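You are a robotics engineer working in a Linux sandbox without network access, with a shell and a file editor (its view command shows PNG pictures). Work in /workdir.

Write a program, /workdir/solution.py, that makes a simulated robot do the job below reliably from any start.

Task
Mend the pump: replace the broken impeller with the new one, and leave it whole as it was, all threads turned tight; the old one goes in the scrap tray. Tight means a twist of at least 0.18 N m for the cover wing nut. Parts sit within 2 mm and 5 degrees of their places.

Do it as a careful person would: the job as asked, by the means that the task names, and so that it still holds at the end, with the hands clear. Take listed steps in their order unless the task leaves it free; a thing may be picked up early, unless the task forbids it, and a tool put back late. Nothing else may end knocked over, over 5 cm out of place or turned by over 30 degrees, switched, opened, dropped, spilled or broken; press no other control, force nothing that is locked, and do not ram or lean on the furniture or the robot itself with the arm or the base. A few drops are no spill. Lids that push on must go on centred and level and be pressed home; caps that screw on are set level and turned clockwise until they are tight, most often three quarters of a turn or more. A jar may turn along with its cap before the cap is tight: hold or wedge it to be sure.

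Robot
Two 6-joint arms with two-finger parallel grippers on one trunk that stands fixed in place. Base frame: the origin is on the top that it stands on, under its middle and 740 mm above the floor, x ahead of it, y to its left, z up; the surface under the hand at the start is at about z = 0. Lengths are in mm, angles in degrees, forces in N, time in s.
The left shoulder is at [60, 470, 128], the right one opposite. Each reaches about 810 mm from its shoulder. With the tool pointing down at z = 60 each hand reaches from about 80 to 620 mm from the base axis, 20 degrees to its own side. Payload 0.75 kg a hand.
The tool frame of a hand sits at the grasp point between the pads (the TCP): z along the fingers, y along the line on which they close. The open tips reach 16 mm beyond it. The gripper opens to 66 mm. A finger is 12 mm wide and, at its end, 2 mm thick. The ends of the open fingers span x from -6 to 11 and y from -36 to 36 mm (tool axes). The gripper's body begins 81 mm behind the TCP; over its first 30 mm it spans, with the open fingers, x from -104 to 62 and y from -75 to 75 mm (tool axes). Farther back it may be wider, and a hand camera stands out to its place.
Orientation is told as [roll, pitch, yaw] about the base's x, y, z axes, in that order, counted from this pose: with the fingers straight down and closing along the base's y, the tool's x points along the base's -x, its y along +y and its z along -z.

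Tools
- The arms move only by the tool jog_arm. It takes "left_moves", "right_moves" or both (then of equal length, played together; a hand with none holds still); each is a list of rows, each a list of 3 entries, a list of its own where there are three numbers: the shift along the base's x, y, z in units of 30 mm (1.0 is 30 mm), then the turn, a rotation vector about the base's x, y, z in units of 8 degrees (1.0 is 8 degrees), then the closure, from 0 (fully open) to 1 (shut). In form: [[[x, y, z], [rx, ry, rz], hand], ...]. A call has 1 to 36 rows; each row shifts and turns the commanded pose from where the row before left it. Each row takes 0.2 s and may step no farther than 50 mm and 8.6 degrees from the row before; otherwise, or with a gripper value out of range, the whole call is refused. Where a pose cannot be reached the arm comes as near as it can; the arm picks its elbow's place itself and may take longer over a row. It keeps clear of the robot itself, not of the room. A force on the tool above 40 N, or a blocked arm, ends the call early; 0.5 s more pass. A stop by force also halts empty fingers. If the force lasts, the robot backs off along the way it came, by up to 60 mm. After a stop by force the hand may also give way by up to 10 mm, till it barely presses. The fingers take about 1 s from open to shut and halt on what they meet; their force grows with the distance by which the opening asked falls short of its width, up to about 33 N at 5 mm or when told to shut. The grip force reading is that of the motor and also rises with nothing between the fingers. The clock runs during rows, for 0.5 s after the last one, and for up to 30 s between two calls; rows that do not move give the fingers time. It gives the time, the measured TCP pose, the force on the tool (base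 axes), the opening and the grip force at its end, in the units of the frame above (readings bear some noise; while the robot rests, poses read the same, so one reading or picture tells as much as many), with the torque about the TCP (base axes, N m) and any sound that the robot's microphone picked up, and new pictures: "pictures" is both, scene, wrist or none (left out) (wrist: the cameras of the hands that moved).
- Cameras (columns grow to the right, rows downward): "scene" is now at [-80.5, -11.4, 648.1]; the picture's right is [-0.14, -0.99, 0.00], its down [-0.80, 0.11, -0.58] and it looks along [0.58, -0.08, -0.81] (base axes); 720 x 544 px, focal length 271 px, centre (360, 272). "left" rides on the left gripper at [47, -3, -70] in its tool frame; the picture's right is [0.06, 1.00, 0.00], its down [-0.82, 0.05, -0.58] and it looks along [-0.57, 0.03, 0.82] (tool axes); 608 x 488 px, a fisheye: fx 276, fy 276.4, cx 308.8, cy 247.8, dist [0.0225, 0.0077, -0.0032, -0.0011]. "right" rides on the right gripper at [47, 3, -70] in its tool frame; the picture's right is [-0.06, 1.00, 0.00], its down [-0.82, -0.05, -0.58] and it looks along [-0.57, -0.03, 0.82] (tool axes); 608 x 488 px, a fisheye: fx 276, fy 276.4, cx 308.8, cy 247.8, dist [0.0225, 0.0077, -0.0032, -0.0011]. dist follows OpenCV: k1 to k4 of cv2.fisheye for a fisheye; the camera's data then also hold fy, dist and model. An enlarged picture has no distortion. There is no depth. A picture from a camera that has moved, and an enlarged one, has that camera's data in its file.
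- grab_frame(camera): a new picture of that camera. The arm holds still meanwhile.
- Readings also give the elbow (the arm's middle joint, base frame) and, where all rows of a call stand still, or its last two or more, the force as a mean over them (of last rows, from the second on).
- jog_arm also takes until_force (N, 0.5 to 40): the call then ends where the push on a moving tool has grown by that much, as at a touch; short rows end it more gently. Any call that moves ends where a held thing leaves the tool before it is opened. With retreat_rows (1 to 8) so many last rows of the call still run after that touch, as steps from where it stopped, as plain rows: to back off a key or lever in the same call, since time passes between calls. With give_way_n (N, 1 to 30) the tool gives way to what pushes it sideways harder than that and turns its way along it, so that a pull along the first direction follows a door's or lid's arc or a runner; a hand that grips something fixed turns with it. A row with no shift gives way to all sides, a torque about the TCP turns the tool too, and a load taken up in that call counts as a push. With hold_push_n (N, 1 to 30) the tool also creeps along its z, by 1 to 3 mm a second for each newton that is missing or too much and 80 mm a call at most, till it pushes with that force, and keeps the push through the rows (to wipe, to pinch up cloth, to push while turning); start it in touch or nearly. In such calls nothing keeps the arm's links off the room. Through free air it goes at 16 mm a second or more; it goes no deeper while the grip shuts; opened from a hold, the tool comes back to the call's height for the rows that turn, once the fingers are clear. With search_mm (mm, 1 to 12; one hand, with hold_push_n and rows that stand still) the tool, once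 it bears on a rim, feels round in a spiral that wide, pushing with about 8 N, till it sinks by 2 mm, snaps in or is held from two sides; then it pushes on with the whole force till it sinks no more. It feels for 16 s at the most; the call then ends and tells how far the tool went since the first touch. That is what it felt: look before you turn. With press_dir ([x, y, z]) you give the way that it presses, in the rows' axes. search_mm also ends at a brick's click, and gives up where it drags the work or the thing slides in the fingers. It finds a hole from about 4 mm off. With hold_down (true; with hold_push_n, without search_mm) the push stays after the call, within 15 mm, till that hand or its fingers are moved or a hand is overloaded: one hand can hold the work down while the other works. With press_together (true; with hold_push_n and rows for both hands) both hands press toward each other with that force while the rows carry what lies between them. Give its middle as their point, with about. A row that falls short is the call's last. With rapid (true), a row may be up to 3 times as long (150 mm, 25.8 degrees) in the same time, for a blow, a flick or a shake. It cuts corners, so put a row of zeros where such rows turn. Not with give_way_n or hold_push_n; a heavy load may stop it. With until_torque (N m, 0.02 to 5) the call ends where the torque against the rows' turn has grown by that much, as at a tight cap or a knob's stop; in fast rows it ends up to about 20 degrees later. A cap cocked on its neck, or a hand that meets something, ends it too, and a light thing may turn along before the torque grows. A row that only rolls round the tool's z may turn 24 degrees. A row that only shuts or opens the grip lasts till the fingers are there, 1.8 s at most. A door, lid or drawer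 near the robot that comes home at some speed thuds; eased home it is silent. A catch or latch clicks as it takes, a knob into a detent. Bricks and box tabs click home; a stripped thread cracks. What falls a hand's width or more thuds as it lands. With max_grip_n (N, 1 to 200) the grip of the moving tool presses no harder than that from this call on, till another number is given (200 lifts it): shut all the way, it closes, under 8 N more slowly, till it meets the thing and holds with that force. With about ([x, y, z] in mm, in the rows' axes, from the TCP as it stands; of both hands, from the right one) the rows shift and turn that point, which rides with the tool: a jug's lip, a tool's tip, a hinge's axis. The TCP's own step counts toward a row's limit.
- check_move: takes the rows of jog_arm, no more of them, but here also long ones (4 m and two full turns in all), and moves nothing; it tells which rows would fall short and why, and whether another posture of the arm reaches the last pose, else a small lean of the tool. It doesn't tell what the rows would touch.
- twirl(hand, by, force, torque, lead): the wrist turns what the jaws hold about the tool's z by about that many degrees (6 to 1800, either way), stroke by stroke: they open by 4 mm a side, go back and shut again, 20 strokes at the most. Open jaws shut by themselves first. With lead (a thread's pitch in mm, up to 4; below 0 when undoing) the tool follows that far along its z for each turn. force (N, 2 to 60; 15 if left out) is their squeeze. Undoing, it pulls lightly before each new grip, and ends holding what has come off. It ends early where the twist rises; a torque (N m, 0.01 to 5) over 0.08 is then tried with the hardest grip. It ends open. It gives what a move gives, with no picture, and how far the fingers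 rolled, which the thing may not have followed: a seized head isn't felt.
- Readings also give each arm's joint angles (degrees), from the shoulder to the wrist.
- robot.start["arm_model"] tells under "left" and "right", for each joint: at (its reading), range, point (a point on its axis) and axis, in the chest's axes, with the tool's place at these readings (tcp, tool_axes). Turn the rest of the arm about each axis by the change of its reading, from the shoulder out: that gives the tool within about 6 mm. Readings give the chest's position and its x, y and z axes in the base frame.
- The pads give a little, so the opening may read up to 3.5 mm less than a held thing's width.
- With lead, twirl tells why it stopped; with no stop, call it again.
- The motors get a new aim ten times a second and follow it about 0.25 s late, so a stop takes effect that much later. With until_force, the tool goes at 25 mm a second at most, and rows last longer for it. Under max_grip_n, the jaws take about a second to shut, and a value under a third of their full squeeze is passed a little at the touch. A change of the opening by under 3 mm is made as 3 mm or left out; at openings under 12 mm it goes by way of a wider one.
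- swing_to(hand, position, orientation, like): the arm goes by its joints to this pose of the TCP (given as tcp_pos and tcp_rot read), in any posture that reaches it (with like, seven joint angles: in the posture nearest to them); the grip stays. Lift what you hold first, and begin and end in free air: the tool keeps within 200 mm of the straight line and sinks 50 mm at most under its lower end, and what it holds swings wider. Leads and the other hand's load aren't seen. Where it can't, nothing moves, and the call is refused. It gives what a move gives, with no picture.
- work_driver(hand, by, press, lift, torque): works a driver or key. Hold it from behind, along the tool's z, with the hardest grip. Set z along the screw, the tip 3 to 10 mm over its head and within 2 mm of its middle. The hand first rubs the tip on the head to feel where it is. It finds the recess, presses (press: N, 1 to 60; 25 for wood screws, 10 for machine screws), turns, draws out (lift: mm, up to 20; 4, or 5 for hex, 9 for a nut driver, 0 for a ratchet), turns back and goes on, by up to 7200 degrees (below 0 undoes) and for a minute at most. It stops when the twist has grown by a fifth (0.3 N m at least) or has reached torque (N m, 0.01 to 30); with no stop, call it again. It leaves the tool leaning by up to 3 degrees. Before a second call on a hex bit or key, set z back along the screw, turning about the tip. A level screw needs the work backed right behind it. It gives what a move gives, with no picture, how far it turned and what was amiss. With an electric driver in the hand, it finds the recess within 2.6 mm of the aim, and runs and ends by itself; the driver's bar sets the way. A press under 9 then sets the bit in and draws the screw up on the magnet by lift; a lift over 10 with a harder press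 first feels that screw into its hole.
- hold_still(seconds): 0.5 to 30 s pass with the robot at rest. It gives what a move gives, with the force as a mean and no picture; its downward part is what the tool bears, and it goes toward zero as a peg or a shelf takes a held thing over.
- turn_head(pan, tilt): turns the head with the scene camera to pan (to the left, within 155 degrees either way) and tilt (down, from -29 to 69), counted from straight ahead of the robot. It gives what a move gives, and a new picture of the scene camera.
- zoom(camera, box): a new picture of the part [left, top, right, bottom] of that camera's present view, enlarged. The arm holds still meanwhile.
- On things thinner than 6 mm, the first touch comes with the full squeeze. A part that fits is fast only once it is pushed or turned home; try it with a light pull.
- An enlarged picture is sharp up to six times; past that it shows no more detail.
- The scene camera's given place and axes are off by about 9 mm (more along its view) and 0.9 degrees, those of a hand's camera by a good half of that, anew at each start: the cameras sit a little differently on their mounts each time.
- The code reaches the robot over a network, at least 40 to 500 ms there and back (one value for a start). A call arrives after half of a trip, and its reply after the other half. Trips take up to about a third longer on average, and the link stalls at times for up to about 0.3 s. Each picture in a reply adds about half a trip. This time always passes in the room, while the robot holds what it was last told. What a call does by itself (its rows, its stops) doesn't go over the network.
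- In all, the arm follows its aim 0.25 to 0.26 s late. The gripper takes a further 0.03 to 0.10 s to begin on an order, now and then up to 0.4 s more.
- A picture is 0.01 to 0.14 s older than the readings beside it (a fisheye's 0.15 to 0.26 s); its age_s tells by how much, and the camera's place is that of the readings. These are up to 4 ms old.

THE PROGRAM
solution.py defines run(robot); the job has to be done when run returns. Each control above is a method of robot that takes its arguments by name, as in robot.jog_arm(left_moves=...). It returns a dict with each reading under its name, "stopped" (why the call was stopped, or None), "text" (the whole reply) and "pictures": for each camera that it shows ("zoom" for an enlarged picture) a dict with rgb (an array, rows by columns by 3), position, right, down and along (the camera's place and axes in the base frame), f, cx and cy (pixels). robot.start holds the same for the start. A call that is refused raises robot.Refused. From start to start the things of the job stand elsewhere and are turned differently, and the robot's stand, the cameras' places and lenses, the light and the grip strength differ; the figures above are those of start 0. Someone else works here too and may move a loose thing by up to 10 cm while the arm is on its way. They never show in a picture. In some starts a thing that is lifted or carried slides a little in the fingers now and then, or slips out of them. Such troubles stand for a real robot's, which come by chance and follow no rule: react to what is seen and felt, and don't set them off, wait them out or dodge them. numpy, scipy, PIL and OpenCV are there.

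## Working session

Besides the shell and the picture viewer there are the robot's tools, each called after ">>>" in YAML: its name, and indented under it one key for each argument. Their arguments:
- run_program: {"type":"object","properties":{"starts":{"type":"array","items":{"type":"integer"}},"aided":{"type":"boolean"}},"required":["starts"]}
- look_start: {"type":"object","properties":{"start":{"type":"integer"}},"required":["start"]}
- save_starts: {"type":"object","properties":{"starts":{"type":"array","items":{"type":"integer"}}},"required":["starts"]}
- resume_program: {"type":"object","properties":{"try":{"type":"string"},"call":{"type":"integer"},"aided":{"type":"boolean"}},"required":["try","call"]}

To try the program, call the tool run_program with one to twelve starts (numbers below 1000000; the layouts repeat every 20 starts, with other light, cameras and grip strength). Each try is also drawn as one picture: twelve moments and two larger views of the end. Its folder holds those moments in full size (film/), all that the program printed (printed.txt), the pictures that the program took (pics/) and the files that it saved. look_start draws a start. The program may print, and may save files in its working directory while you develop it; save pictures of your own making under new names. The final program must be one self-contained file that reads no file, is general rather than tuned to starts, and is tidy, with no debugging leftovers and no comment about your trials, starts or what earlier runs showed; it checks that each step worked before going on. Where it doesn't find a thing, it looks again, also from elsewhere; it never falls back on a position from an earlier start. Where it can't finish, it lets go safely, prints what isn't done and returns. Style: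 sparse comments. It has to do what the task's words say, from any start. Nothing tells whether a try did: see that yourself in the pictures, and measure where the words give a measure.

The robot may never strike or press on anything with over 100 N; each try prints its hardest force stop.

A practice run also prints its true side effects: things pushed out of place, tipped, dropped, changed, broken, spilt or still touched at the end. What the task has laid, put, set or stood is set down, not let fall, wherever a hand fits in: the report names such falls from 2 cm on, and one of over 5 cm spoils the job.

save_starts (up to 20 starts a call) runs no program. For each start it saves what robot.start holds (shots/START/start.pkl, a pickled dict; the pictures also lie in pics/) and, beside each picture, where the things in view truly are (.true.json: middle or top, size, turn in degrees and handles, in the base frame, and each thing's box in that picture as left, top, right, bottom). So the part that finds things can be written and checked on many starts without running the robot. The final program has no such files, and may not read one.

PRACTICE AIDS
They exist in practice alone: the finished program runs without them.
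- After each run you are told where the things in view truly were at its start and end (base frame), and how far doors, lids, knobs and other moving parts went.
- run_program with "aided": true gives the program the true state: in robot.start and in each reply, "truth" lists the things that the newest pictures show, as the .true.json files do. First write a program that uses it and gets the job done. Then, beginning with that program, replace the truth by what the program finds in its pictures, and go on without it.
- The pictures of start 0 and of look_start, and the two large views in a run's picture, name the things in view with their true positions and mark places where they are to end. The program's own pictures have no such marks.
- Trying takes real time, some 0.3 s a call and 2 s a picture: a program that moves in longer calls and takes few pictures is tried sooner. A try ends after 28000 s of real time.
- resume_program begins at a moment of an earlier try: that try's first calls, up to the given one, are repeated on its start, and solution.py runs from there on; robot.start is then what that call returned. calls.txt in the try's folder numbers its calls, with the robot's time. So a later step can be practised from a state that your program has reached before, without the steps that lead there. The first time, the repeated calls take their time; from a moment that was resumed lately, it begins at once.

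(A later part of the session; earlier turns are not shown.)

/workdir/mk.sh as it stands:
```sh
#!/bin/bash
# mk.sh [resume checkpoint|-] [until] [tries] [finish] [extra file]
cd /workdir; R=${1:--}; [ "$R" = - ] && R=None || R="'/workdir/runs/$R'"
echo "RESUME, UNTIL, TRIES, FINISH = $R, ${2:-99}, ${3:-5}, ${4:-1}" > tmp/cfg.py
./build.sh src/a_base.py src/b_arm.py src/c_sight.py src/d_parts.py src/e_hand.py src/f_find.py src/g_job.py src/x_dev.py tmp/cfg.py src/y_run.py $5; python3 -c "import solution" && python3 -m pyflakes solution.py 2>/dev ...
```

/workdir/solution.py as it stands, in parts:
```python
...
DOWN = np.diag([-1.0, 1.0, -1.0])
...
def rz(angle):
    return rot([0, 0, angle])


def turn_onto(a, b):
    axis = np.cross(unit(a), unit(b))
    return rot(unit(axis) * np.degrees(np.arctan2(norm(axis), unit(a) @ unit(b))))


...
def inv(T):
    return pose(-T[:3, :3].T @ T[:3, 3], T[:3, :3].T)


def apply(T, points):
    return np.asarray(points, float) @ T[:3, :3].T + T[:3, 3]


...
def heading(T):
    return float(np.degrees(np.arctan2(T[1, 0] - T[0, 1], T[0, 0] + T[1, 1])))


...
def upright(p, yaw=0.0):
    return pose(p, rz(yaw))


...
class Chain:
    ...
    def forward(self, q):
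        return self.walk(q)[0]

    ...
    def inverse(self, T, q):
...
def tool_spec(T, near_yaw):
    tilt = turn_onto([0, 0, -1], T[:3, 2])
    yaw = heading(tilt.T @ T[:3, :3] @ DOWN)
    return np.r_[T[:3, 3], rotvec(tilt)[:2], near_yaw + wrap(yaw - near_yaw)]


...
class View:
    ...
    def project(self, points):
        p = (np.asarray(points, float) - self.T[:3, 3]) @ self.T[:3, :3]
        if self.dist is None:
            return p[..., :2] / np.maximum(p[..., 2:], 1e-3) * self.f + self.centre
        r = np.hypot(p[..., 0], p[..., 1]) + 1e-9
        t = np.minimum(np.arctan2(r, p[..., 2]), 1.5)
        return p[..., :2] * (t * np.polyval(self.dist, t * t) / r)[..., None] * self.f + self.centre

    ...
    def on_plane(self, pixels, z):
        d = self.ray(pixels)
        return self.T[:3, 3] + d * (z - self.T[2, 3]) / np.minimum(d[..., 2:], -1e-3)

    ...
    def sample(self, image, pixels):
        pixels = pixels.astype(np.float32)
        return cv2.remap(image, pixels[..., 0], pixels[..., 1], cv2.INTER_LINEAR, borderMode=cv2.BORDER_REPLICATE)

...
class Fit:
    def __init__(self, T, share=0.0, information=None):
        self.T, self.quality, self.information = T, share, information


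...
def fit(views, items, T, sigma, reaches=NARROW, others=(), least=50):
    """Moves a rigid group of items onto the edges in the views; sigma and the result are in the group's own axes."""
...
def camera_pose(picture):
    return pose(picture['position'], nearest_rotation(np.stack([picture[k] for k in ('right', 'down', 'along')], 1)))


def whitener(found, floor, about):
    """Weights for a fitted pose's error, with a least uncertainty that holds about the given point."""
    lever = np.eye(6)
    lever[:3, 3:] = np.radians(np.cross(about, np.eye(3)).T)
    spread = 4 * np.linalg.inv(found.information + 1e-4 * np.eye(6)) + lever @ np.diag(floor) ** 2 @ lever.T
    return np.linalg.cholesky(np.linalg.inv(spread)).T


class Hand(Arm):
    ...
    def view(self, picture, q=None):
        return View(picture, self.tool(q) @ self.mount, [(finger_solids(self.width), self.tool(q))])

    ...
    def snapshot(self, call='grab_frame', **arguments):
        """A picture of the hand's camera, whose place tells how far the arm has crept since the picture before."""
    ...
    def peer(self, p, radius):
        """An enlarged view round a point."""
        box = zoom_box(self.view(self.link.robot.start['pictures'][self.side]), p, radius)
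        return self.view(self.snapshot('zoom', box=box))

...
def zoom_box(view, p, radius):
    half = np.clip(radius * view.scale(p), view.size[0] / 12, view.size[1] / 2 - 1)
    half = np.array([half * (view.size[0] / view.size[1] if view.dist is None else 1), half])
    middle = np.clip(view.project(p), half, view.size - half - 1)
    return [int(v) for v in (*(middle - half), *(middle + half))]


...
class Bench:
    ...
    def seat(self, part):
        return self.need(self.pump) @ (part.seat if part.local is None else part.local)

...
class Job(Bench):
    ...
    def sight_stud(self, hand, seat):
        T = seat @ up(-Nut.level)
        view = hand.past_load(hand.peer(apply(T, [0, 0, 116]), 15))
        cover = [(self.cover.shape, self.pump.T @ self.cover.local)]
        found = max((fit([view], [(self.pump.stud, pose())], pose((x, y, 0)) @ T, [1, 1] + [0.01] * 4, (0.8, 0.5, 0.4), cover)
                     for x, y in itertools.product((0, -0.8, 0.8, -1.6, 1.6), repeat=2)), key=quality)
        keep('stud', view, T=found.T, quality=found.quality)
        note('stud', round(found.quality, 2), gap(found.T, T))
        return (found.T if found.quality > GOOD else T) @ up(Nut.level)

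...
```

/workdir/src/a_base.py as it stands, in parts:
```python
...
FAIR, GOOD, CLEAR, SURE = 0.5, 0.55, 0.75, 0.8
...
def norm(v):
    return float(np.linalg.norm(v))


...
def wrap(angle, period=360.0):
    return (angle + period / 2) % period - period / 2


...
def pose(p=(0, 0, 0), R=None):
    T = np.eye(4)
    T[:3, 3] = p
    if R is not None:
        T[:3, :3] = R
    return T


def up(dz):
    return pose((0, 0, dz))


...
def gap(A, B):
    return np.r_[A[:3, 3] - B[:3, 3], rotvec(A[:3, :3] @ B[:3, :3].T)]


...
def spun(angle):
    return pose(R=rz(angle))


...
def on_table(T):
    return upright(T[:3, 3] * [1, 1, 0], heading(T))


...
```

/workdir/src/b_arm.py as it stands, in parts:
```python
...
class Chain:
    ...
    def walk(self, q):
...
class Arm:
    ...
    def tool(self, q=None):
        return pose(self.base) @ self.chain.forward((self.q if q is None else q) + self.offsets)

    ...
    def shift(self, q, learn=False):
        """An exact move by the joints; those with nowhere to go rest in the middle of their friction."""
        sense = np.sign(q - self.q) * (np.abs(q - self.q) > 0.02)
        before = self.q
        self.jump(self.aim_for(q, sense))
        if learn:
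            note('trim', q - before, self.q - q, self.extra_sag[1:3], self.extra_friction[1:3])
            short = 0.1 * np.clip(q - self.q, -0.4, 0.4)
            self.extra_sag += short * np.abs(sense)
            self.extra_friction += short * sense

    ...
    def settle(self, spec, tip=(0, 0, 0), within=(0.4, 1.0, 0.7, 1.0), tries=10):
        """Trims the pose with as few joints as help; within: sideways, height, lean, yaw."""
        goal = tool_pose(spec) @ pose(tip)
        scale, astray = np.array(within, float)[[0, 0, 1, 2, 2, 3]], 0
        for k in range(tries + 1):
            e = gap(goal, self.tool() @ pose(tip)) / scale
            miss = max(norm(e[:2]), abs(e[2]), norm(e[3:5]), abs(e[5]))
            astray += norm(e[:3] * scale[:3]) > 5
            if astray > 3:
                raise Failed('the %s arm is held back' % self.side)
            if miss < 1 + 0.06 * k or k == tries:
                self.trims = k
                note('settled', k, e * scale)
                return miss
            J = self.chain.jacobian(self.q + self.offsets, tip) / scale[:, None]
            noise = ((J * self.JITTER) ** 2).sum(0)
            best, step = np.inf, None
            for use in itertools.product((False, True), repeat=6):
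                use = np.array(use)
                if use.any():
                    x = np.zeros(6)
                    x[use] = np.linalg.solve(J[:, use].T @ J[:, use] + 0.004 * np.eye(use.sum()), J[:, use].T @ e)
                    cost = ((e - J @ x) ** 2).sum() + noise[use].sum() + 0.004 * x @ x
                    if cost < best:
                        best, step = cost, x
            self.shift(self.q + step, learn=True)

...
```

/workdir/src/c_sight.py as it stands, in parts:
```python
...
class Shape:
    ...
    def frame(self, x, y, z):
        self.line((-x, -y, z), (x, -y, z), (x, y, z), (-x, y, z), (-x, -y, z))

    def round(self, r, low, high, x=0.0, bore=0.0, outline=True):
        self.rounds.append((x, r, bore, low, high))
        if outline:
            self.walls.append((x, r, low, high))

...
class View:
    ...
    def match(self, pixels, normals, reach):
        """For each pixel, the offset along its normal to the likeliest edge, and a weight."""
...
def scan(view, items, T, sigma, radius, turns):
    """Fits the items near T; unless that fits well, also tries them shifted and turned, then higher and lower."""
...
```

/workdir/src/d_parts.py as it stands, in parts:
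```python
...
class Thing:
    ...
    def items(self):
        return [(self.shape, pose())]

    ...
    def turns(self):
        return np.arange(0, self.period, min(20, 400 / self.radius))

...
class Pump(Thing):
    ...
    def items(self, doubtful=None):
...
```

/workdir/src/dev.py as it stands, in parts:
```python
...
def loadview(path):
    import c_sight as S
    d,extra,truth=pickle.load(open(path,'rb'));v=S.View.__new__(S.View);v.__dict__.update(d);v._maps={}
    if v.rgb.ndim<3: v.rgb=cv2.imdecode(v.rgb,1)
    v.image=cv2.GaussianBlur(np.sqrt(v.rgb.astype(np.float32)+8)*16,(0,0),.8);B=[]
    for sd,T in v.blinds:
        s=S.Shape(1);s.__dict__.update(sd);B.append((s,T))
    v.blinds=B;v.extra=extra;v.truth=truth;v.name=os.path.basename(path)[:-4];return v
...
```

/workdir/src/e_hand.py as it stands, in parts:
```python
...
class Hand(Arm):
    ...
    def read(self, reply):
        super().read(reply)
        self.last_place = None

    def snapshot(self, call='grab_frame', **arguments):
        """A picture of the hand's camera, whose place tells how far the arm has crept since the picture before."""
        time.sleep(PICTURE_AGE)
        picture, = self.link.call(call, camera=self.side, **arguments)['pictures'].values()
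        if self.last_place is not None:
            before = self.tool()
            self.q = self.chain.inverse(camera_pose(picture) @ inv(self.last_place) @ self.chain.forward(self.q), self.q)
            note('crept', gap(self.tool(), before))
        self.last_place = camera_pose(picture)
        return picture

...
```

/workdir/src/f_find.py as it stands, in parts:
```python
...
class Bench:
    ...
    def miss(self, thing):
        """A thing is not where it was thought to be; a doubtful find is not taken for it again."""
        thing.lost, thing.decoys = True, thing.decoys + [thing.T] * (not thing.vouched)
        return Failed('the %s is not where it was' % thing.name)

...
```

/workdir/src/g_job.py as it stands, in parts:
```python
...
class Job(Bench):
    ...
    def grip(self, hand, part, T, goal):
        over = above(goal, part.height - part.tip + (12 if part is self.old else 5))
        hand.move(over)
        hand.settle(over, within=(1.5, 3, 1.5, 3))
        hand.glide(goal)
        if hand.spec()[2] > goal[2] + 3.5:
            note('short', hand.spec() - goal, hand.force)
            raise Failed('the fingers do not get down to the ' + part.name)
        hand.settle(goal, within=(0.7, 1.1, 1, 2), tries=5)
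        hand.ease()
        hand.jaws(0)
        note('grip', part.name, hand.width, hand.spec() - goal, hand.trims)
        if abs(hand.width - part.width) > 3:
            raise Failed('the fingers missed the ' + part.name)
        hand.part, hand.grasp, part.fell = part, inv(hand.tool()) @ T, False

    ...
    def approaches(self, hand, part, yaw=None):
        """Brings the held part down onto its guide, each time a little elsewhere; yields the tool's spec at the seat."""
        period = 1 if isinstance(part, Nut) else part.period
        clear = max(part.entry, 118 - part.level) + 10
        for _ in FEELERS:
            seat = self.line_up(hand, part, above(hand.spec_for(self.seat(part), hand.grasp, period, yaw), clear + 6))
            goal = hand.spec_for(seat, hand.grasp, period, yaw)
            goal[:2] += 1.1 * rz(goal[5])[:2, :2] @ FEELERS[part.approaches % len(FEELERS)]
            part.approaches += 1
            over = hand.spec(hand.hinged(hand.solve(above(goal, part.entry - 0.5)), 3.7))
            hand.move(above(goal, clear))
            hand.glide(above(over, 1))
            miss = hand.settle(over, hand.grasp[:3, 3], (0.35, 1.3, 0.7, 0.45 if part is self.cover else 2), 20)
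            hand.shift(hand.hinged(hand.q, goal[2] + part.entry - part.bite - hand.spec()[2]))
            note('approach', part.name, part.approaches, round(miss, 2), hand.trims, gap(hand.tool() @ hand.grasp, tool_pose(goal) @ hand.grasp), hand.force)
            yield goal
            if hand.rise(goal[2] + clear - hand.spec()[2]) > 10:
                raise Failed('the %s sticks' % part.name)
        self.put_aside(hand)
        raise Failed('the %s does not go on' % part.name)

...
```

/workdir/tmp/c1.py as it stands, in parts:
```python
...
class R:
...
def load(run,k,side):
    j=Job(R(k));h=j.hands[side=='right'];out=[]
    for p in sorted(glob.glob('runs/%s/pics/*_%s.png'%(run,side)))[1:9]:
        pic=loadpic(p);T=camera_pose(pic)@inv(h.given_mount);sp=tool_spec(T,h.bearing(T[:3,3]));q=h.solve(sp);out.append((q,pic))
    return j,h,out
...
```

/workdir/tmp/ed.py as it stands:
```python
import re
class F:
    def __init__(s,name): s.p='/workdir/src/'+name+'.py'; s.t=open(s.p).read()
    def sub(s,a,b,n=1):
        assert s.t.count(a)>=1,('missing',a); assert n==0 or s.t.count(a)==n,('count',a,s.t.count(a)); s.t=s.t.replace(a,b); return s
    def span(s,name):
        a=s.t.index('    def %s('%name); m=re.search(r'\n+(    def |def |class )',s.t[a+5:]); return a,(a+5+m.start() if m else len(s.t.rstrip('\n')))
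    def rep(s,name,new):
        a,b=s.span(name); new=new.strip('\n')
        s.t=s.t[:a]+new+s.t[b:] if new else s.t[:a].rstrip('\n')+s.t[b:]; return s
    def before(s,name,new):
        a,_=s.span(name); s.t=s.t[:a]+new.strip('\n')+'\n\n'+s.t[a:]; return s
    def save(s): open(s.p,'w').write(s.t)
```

```bash
cd /workdir && cat > tmp/e1.py <<'EOF'
from ed import F
F('d_parts').sub('''    def turns(self):
        return np.arange(0, self.period, min(20, 400 / self.radius))''','''    def turns(self, fineness=1):
        return wrap(np.arange(0, self.period, min(20, 400 / self.radius) / fineness), self.period)''').save()
F('f_find').sub('wrap(part.turns(), part.period))','part.turns(2))').sub('''        found = scan(view, self.pump.items(doubtful), self.pump.T, [4, 4, 1, 0.3, 0.3, 3], 14, (0, -4, 4, -8, 8))
''','''        search = view, self.pump.items(doubtful), self.pump.T, [4, 4, 1, 0.3, 0.3, 3]
        found = scan(*search, 14, (0, -4, 4, -8, 8))
        if found.quality < 0.65:
            farther = scan(*search, 42, range(-20, 21, 4))
            found = farther if farther.quality > found.quality + 0.1 else found
''').save()
EOF
python3 tmp/e1.py && ./mk.sh - 99 5 1 && cat > tmp/k9.py <<'EOF'
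from c1 import *
j=Job(R(0));rng=np.random.default_rng(1);out=[]
def state(r,n):
    k=0
    for l in open(r+'/log.txt'):
        if 'STEP' in l and int(l[1:].split()[0])<n: k=int(l.split('STEP')[1].split()[0])
    return k
fs=sorted(glob.glob('runs/046_*/views/*_pump.pkl'));rng.shuffle(fs)
def both(v,S_):
    s=v,j.pump.items(),S_,[4,4,1,.3,.3,3]
    a=scan(*s,14,(0,-4,4,-8,8));t=time.time();b=scan(*s,42,range(-20,21,4)) if a.quality<.65 else a
    return a,b,time.time()-t
low=[f for f in sorted(glob.glob('runs/04[56]_*/views/*_pump.pkl')) if .5<pickle.load(open(f,'rb'))[1]['quality']<.67]
for f in low+fs[:36]:
    r=f.split('/views')[0];n=int(f.split('/')[-1][:4]);k=state(r,n);v=loadview(f);T=v.extra['T']
    if k==9: continue
    for p in j.parts: p.local=None
    for p in {5:[j.cap,j.old],6:[j.old],7:[],8:[j.new],10:[j.screen,j.cap],4:[j.screen,j.cap]}.get(k,[j.cover]): p.local=p.seat
    if f in low:
        a,b,t=both(v,on_table(T));print('low',f[5:],k,round(a.quality,2),round(b.quality,2),gap(b.T@up(105),T@up(105)),round(t,1));continue
    for d in (22,40,60):
        a=rng.uniform(0,6.28);S_=pose((d*np.cos(a),d*np.sin(a),0))@T@spun(rng.uniform(-15,15))
        a,b,t=both(v,S_);g=b if b.quality>a.quality+.1 else a
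        e=gap(g.T@up(105),T@up(105));e0=gap(a.T@up(105),T@up(105))
        out.append((g.quality,norm(e[:3]),abs(e[5]),d,a.quality,norm(e0[:3]),t))
out=np.array(out);bad=out[(out[:,1]>1.5)|(out[:,2]>1.5)];print(len(bad),len(out),'before',(out[:,5]>1.5).sum(),out[:,6].max());print(bad[np.argsort(-bad[:,0])][:8].round(2))
EOF
timeout 560 python3 tmp/k9.py
```

```text
low 045_start105/views/0516_pump.pkl 8 0.58 0.58 [ 0.08 -0.08 -0.07  0.07  0.04 -0.01] 0.7
low 045_start90/views/0850_pump.pkl 12 0.67 0.67 [-0.   -0.   -0.01 -0.   -0.01 -0.01] 0.0
low 045_start95/views/0577_pump.pkl 11 0.67 0.67 [ 0.    0.01 -0.04 -0.02 -0.02 -0.01] 0.0
low 045_start96/views/0345_pump.pkl 4 0.62 0.62 [ 0.    0.    0.01 -0.    0.01  0.01] 0.5
low 046_start102/views/0347_pump.pkl 4 0.64 0.64 [ 0.04  0.   -0.05 -0.02  0.02 -0.01] 0.5
low 046_start102/views/0434_pump.pkl 7 0.64 0.64 [-0.01  0.   -0.04 -0.04 -0.01 -0.06] 0.5
low 046_start102/views/0562_pump.pkl 11 0.64 0.64 [ 0.01  0.01  0.03  0.    0.04 -0.14] 0.6
low 046_start104/views/0858_pump.pkl 12 0.69 0.69 [-0.11  0.74  0.05 -0.5  -0.11  0.28] 0.0
low 046_start106/views/0759_pump.pkl 12 0.61 0.61 [-0.05  0.27  0.27 -0.19 -0.02 -0.16] 0.6
low 046_start106/views/0875_pump.pkl 12 0.64 0.63 [-0.24 -0.32 -0.38  0.21 -0.09 -0.06] 0.5
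low 046_start110/views/0340_pump.pkl 4 0.6 0.6 [-0.01 -0.01  0.02  0.01 -0.01 -0.01] 0.4
low 046_start110/views/0427_pump.pkl 7 0.55 0.55 [ 0.   -0.01 -0.03  0.01 -0.   -0.01] 0.6
low 046_start110/views/0442_pump.pkl 7 0.57 0.57 [-0.    0.01 -0.02 -0.    0.01  0.  ] 0.5
low 046_start110/views/0704_pump.pkl 12 0.61 0.61 [ 0.01  0.01 -0.04 -0.01 -0.03 -0.03] 0.6
low 046_start110/views/0970_pump.pkl 12 0.64 0.64 [ 0.    0.01  0.03  0.01 -0.01 -0.02] 0.6
low 046_start90/views/0346_pump.pkl 4 0.65 0.65 [-0.   -0.   -0.01 -0.   -0.01 -0.  ] 0.0
low 046_start96/views/0331_pump.pkl 4 0.64 0.64 [ 0.01  0.01 -0.03 -0.01  0.   -0.01] 0.5
low 046_start96/views/0544_pump.pkl 10 0.66 0.66 [-0.    0.    0.02  0.    0.    0.  ] 0.0
low 046_start96/views/0592_pump.pkl 11 0.62 0.62 [-0.23 -0.37  0.23  0.21 -0.26 -0.33] 0.6
low 046_start96/views/0858_pump.pkl 12 0.63 0.63 [-0.13 -0.03  0.04  0.01 -0.04 -0.17] 0.6
low 046_start96/views/1000_pump.pkl 12 0.62 0.62 [ 0.07  0.03  0.16 -0.01  0.02  0.02] 0.6
low 046_start102/views/0347_pump.pkl 4 0.64 0.64 [ 0.04  0.   -0.05 -0.02  0.02 -0.01] 0.5
low 046_start110/views/0442_pump.pkl 7 0.57 0.57 [-0.    0.01 -0.02 -0.    0.01  0.  ] 0.6
low 046_start110/views/0427_pump.pkl 7 0.55 0.55 [ 0.   -0.01 -0.03  0.01 -0.   -0.01] 0.6
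low 046_start106/views/0759_pump.pkl 12 0.61 0.61 [-0.05  0.27  0.27 -0.19 -0.02 -0.16] 0.6
32 93 before 89 0.7115418910980225
[[  0.58   0.25  21.93  40.     0.29  27.42   0.6 ]
 [  0.48   2.4    2.08  22.     0.36  10.42   0.55]
 [  0.47   3.38   0.34  60.     0.18  64.18   0.57]
 [  0.38   3.12   2.9   40.     0.22  40.77   0.54]
 [  0.38  17.7   16.29  60.     0.2   68.54   0.51]
 [  0.37 105.56   0.94  60.     0.23  74.75   0.45]
 [  0.36   5.78   1.75  60.     0.2   62.83   0.53]
 [  0.35  68.19   4.73  60.     0.35  68.19   0.57]]
```

```bash
cd /workdir && cat > tmp/e1.py <<'EOF'
from ed import F
F('f_find').sub('''        found = scan(*search, 14, (0, -4, 4, -8, 8))
        if found.quality < 0.65:
            farther = scan(*search, 42, range(-20, 21, 4))
            found = farther if farther.quality > found.quality + 0.1 else found
''','''        found, least = scan(*search, 14, (0, -4, 4, -8, 8)), FAIR
        if found.quality < FIRM:
            farther = scan(*search, 42, range(-20, 21, 4))
            if farther.quality > found.quality + 0.1:
                found, least = farther, FIRM
''').sub('''        if found.quality < FAIR:
            raise self.miss(self.pump)''','''        if found.quality < least:
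            raise self.miss(self.pump)''').save()
F('a_base').sub('FAIR, GOOD, CLEAR, SURE = 0.5, 0.55, 0.75, 0.8','FAIR, GOOD, FIRM, CLEAR, SURE = 0.5, 0.55, 0.65, 0.75, 0.8').save()
F('c_sight').sub('if found.quality < 0.65:','if found.quality < FIRM:').save()
EOF
python3 tmp/e1.py && ./mk.sh - 99 5 1 && grep -n "turns(" src/[a-g]_*.py; cp -r src old/src_ctx9a
```

```text
src/d_parts.py:133:    def turns(self, fineness=1):
src/f_find.py:45:        starts = sweep(view, items, [upright(centre, angle) for angle in thing.turns()], radius, 4, others)
src/f_find.py:147:        found = scan(view, part.items(), T, sigma, radius, part.turns(2))
```

```bash
cd /workdir && cat > tmp/fin.py <<'EOF'
import re
names='a_base b_arm c_sight d_parts e_hand f_find g_job'.split()
parts=[]
for n in names:
    t=open('src/%s.py'%n).read()
    t='\n'.join(l for l in t.split('\n') if not re.match(r'from \w+ import \*',l) and not re.match(r'\s*(note|keep)\(',l))
    parts.append(t.strip('\n'))
t='\n\n\n'.join(parts)+'\n'
def sub(a,b):
    global t
    assert t.count(a)==1,(a,t.count(a)); t=t.replace(a,b)
sub('        before = self.q\n','')
sub('            before = self.tool()\n','')
sub('                self.trims = k\n','')
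sub('                return miss\n','                return\n')
sub('            miss = hand.settle(over,','            hand.settle(over,')
t='''"""Replaces a pump's impeller. Things are found by fitting models of their edges to the pictures.

Lengths are in mm, angles in degrees, forces in N; poses are 4 x 4 matrices in the base frame.
"""
'''+t
open('final.py','w').write(t)
EOF
python3 tmp/fin.py && python3 -c "import final" && wc final.py && cat > tmp/lint.py <<'EOF'
import ast,sys,re,builtins,collections
src=open(sys.argv[1]).read();tree=ast.parse(src)
loads=collections.Counter(n.id for n in ast.walk(tree) if isinstance(n,ast.Name) and isinstance(n.ctx,ast.Load))
attrs=collections.Counter(n.attr for n in ast.walk(tree) if isinstance(n,ast.Attribute) and isinstance(n.ctx,ast.Load))
for n in ast.walk(tree):
    if isinstance(n,(ast.FunctionDef,ast.ClassDef)) and not loads[n.name] and not attrs[n.name] and not n.name.startswith('__'): print('unused def',n.name)
    if isinstance(n,ast.Attribute) and isinstance(n.ctx,ast.Store) and not attrs[n.attr]: print('unused attr',n.attr,n.lineno)
    if isinstance(n,ast.FunctionDef):
        L={m.id for m in ast.walk(n) if isinstance(m,ast.Name) and isinstance(m.ctx,ast.Load)}
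        for m in ast.walk(n):
            if isinstance(m,ast.Name) and isinstance(m.ctx,ast.Store) and m.id not in L and m.id!='_': print('unused local',n.name,m.id,m.lineno)
        for a in n.args.args:
            if a.arg not in L and a.arg not in('self','_'): print('unused arg',n.name,a.arg)
    if isinstance(n,(ast.Module,ast.ClassDef)):
        for s in n.body:
            if isinstance(s,ast.Assign):
                for m in ast.walk(s):
                    if isinstance(m,ast.Name) and isinstance(m.ctx,ast.Store) and not loads[m.id] and not attrs[m.id]: print('unused name',m.id)
stored={n.id for n in ast.walk(tree) if isinstance(n,ast.Name) and isinstance(n.ctx,ast.Store)}|{n.name for n in ast.walk(tree) if isinstance(n,(ast.FunctionDef,ast.ClassDef,ast.ExceptHandler))}|{n.arg for n in ast.walk(tree) if isinstance(n,ast.arg)}|{(n.asname or n.name) for n in ast.walk(tree) if isinstance(n,ast.alias)}
print('undefined',[k for k in loads if k not in stored and not hasattr(builtins,k)])
print('long',[(i+1,len(l)) for i,l in enumerate(src.split('\n')) if len(l)>120])
EOF
python3 tmp/lint.py final.py; grep -n "note\b\|keep\b\|open(\|print(" final.py
```

```text
 1782  9748 80760 final.py
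unused def run
unused local screw_on goal 1679
undefined []
long [(867, 121), (885, 121), (914, 125), (929, 124), (944, 126), (1082, 121), (1119, 124), (1145, 124), (1232, 121), (1582, 121), (1605, 126), (1671, 124)]
1764:                print('Trouble:', why)
1781:        print('Not done: ' + '; '.join(text for text, _, _ in steps))
```

```bash
cd /workdir && awk 'length>120{print FILENAME":"FNR": "$0}' src/[a-g]_*.py | grep -v "note(\|keep("
```

```text
src/e_hand.py:22:         self.mount = self.given_mount = inv(self.chain.forward(self.q)) @ camera_pose(link.robot.start['pictures'][side])
src/e_hand.py:41:             self.q = self.chain.inverse(camera_pose(picture) @ inv(self.last_place) @ self.chain.forward(self.q), self.q)
src/e_hand.py:72:             self.finger_sighting = (inv(self.mount) @ found.T, whitener(found, [0.15, 0.1, 0.3, 0.1, 0.15, 0.4], [4, 0, 10]))
src/e_hand.py:87:                 out.append(weight @ gap(inv(pose(base) @ self.chain.forward(q + offsets) @ mount @ seen) @ pump, np.eye(4)))
src/e_hand.py:102:                 spec = tool_spec(pose(middle + height * d, turn_onto([0, 0, 1], d) @ rz(bearing + yaw) @ DOWN), bearing + yaw)
src/f_find.py:13:                        for swing, slip, turn in itertools.product(swings, slips, turns) if slip < part.height - part.tip]
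src/f_find.py:52:         T = upright(view.on_plane(view.project(apply(found.T, middle)), middle[2] + thing.floor) - middle, heading(found.T))
src/f_find.py:78:                 poses = [upright((250, y, 0), angle) for y in (-220, 220) for angle in range(0, min(thing.period, 180), 12)]
src/f_find.py:173:         hue = np.diff(np.log(view.sample(cv2.GaussianBlur(view.rgb.astype(np.float32), (0, 0), 1), pixels) + 6), axis=-1)
src/g_job.py:297:         """Brings the held part down onto its guide, each time a little elsewhere; yields the tool's spec at the seat."""
src/g_job.py:321:         found = max((fit([view], [(self.pump.stud, pose())], pose((x, y, 0)) @ T, [1, 1] + [0.01] * 4, (0.8, 0.5, 0.4), cover)
src/g_job.py:393:         off, turned = gap(part.local, part.seat), part is not self.new and abs(wrap(heading(part.local), part.period)) > 4.5
```

```bash
cd /workdir && cat > tmp/e1.py <<'EOF'
from ed import F
F('e_hand').sub('''        self.mount = self.given_mount = inv(self.chain.forward(self.q)) @ camera_pose(link.robot.start['pictures'][side])
''','''        self.lens = link.robot.start['pictures'][side]
        self.mount = self.given_mount = inv(self.chain.forward(self.q)) @ camera_pose(self.lens)
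''').sub('''        box = zoom_box(self.view(self.link.robot.start['pictures'][self.side]), p, radius)
        return self.view(self.snapshot('zoom', box=box))''','''        return self.view(self.snapshot('zoom', box=zoom_box(self.view(self.lens), p, radius)))''').sub(
'''            self.q = self.chain.inverse(camera_pose(picture) @ inv(self.last_place) @ self.chain.forward(self.q), self.q)
''','''            creep = camera_pose(picture) @ inv(self.last_place)
            self.q = self.chain.inverse(creep @ self.chain.forward(self.q), self.q)
''').sub('''            self.finger_sighting = (inv(self.mount) @ found.T, whitener(found, [0.15, 0.1, 0.3, 0.1, 0.15, 0.4], [4, 0, 10]))
''','''            weight = whitener(found, [0.15, 0.1, 0.3, 0.1, 0.15, 0.4], [4, 0, 10])
            self.finger_sighting = (inv(self.mount) @ found.T, weight)
''').sub('''                out.append(weight @ gap(inv(pose(base) @ self.chain.forward(q + offsets) @ mount @ seen) @ pump, np.eye(4)))
''','''                camera = pose(base) @ self.chain.forward(q + offsets) @ mount
                out.append(weight @ gap(inv(camera @ seen) @ pump, np.eye(4)))
''').sub('''                spec = tool_spec(pose(middle + height * d, turn_onto([0, 0, 1], d) @ rz(bearing + yaw) @ DOWN), bearing + yaw)
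''','''                R = turn_onto([0, 0, 1], d) @ rz(bearing + yaw) @ DOWN
                spec = tool_spec(pose(middle + height * d, R), bearing + yaw)
''').save()
F('f_find').sub('''                       for swing, slip, turn in itertools.product(swings, slips, turns) if slip < part.height - part.tip]
''','''                       for swing, slip, turn in itertools.product(swings, slips, turns)
                       if slip < part.height - part.tip]
''').sub('''        T = upright(view.on_plane(view.project(apply(found.T, middle)), middle[2] + thing.floor) - middle, heading(found.T))
''','''        pixel = view.project(apply(found.T, middle))
        T = upright(view.on_plane(pixel, middle[2] + thing.floor) - middle, heading(found.T))
''').sub('''                poses = [upright((250, y, 0), angle) for y in (-220, 220) for angle in range(0, min(thing.period, 180), 12)]
''','''                angles = range(0, min(thing.period, 180), 12)
                poses = [upright((250, y, 0), angle) for y in (-220, 220) for angle in angles]
''').sub('''        hue = np.diff(np.log(view.sample(cv2.GaussianBlur(view.rgb.astype(np.float32), (0, 0), 1), pixels) + 6), axis=-1)
''','''        colours = view.sample(cv2.GaussianBlur(view.rgb.astype(np.float32), (0, 0), 1), pixels)
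        hue = np.diff(np.log(colours + 6), axis=-1)
''').save()
F('g_job').sub('''each time a little elsewhere; yields the tool's spec at the seat."""''','''each time a little elsewhere; yields the spec at the seat."""''').sub(
'''        cover = [(self.cover.shape, self.pump.T @ self.cover.local)]
        found = max((fit([view], [(self.pump.stud, pose())], pose((x, y, 0)) @ T, [1, 1] + [0.01] * 4, (0.8, 0.5, 0.4), cover)
''','''        stud, cover = [(self.pump.stud, pose())], [(self.cover.shape, self.pump.T @ self.cover.local)]
        found = max((fit([view], stud, pose((x, y, 0)) @ T, [1, 1] + [0.01] * 4, (0.8, 0.5, 0.4), cover)
''').sub('''        off, turned = gap(part.local, part.seat), part is not self.new and abs(wrap(heading(part.local), part.period)) > 4.5
''','''        off = gap(part.local, part.seat)
        turned = part is not self.new and abs(wrap(heading(part.local), part.period)) > 4.5
''').save()
F('c_sight').sub('''    def __init__(self, T, share=0.0, information=None):
        self.T, self.quality, self.information = T, share, information''','''    """A pose, the share of the model's edge points that lie on edges, and how well they pin the pose down."""

    def __init__(self, T, share=0.0, information=0.0):
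        self.T, self.quality, self.information = T, share, information''').save()
EOF
python3 tmp/e1.py && sed -i "s|^t='''\"\"\"Replaces|sub('for goal in self.approaches(hand, nut,','for _ in self.approaches(hand, nut,')\nt='''\"\"\"Replaces|" tmp/fin.py && python3 tmp/fin.py && python3 tmp/lint.py final.py && python3 -c "import final" && sed -n 1,30p final.py && ./mk.sh - 99 5 1 && cp -r src old/src_ctx9b && cp final.py solution.py
```

```text
unused def run
undefined []
long []
"""Replaces a pump's impeller. Things are found by fitting models of their edges to the pictures.

Lengths are in mm, angles in degrees, forces in N; poses are 4 x 4 matrices in the base frame.
"""
import itertools
import time

import cv2
import numpy as np
from scipy.optimize import least_squares
from scipy.spatial import ConvexHull
from scipy.spatial.transform import Rotation as Rot

DOWN = np.diag([-1.0, 1.0, -1.0])
JOINTS = [0, 1, 3, 4, 5, 6]
FAIR, GOOD, FIRM, CLEAR, SURE = 0.5, 0.55, 0.65, 0.75, 0.8
NARROW, WIDE = (3, 2, 1.2, 0.8, 0.5), (7, 4.5, 3, 2, 1.2, 0.8, 0.5)
PICTURE_AGE = 0.35


class Failed(Exception):
    pass


class Stopped(Failed):
    pass


def norm(v):
    return float(np.linalg.norm(v))
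```

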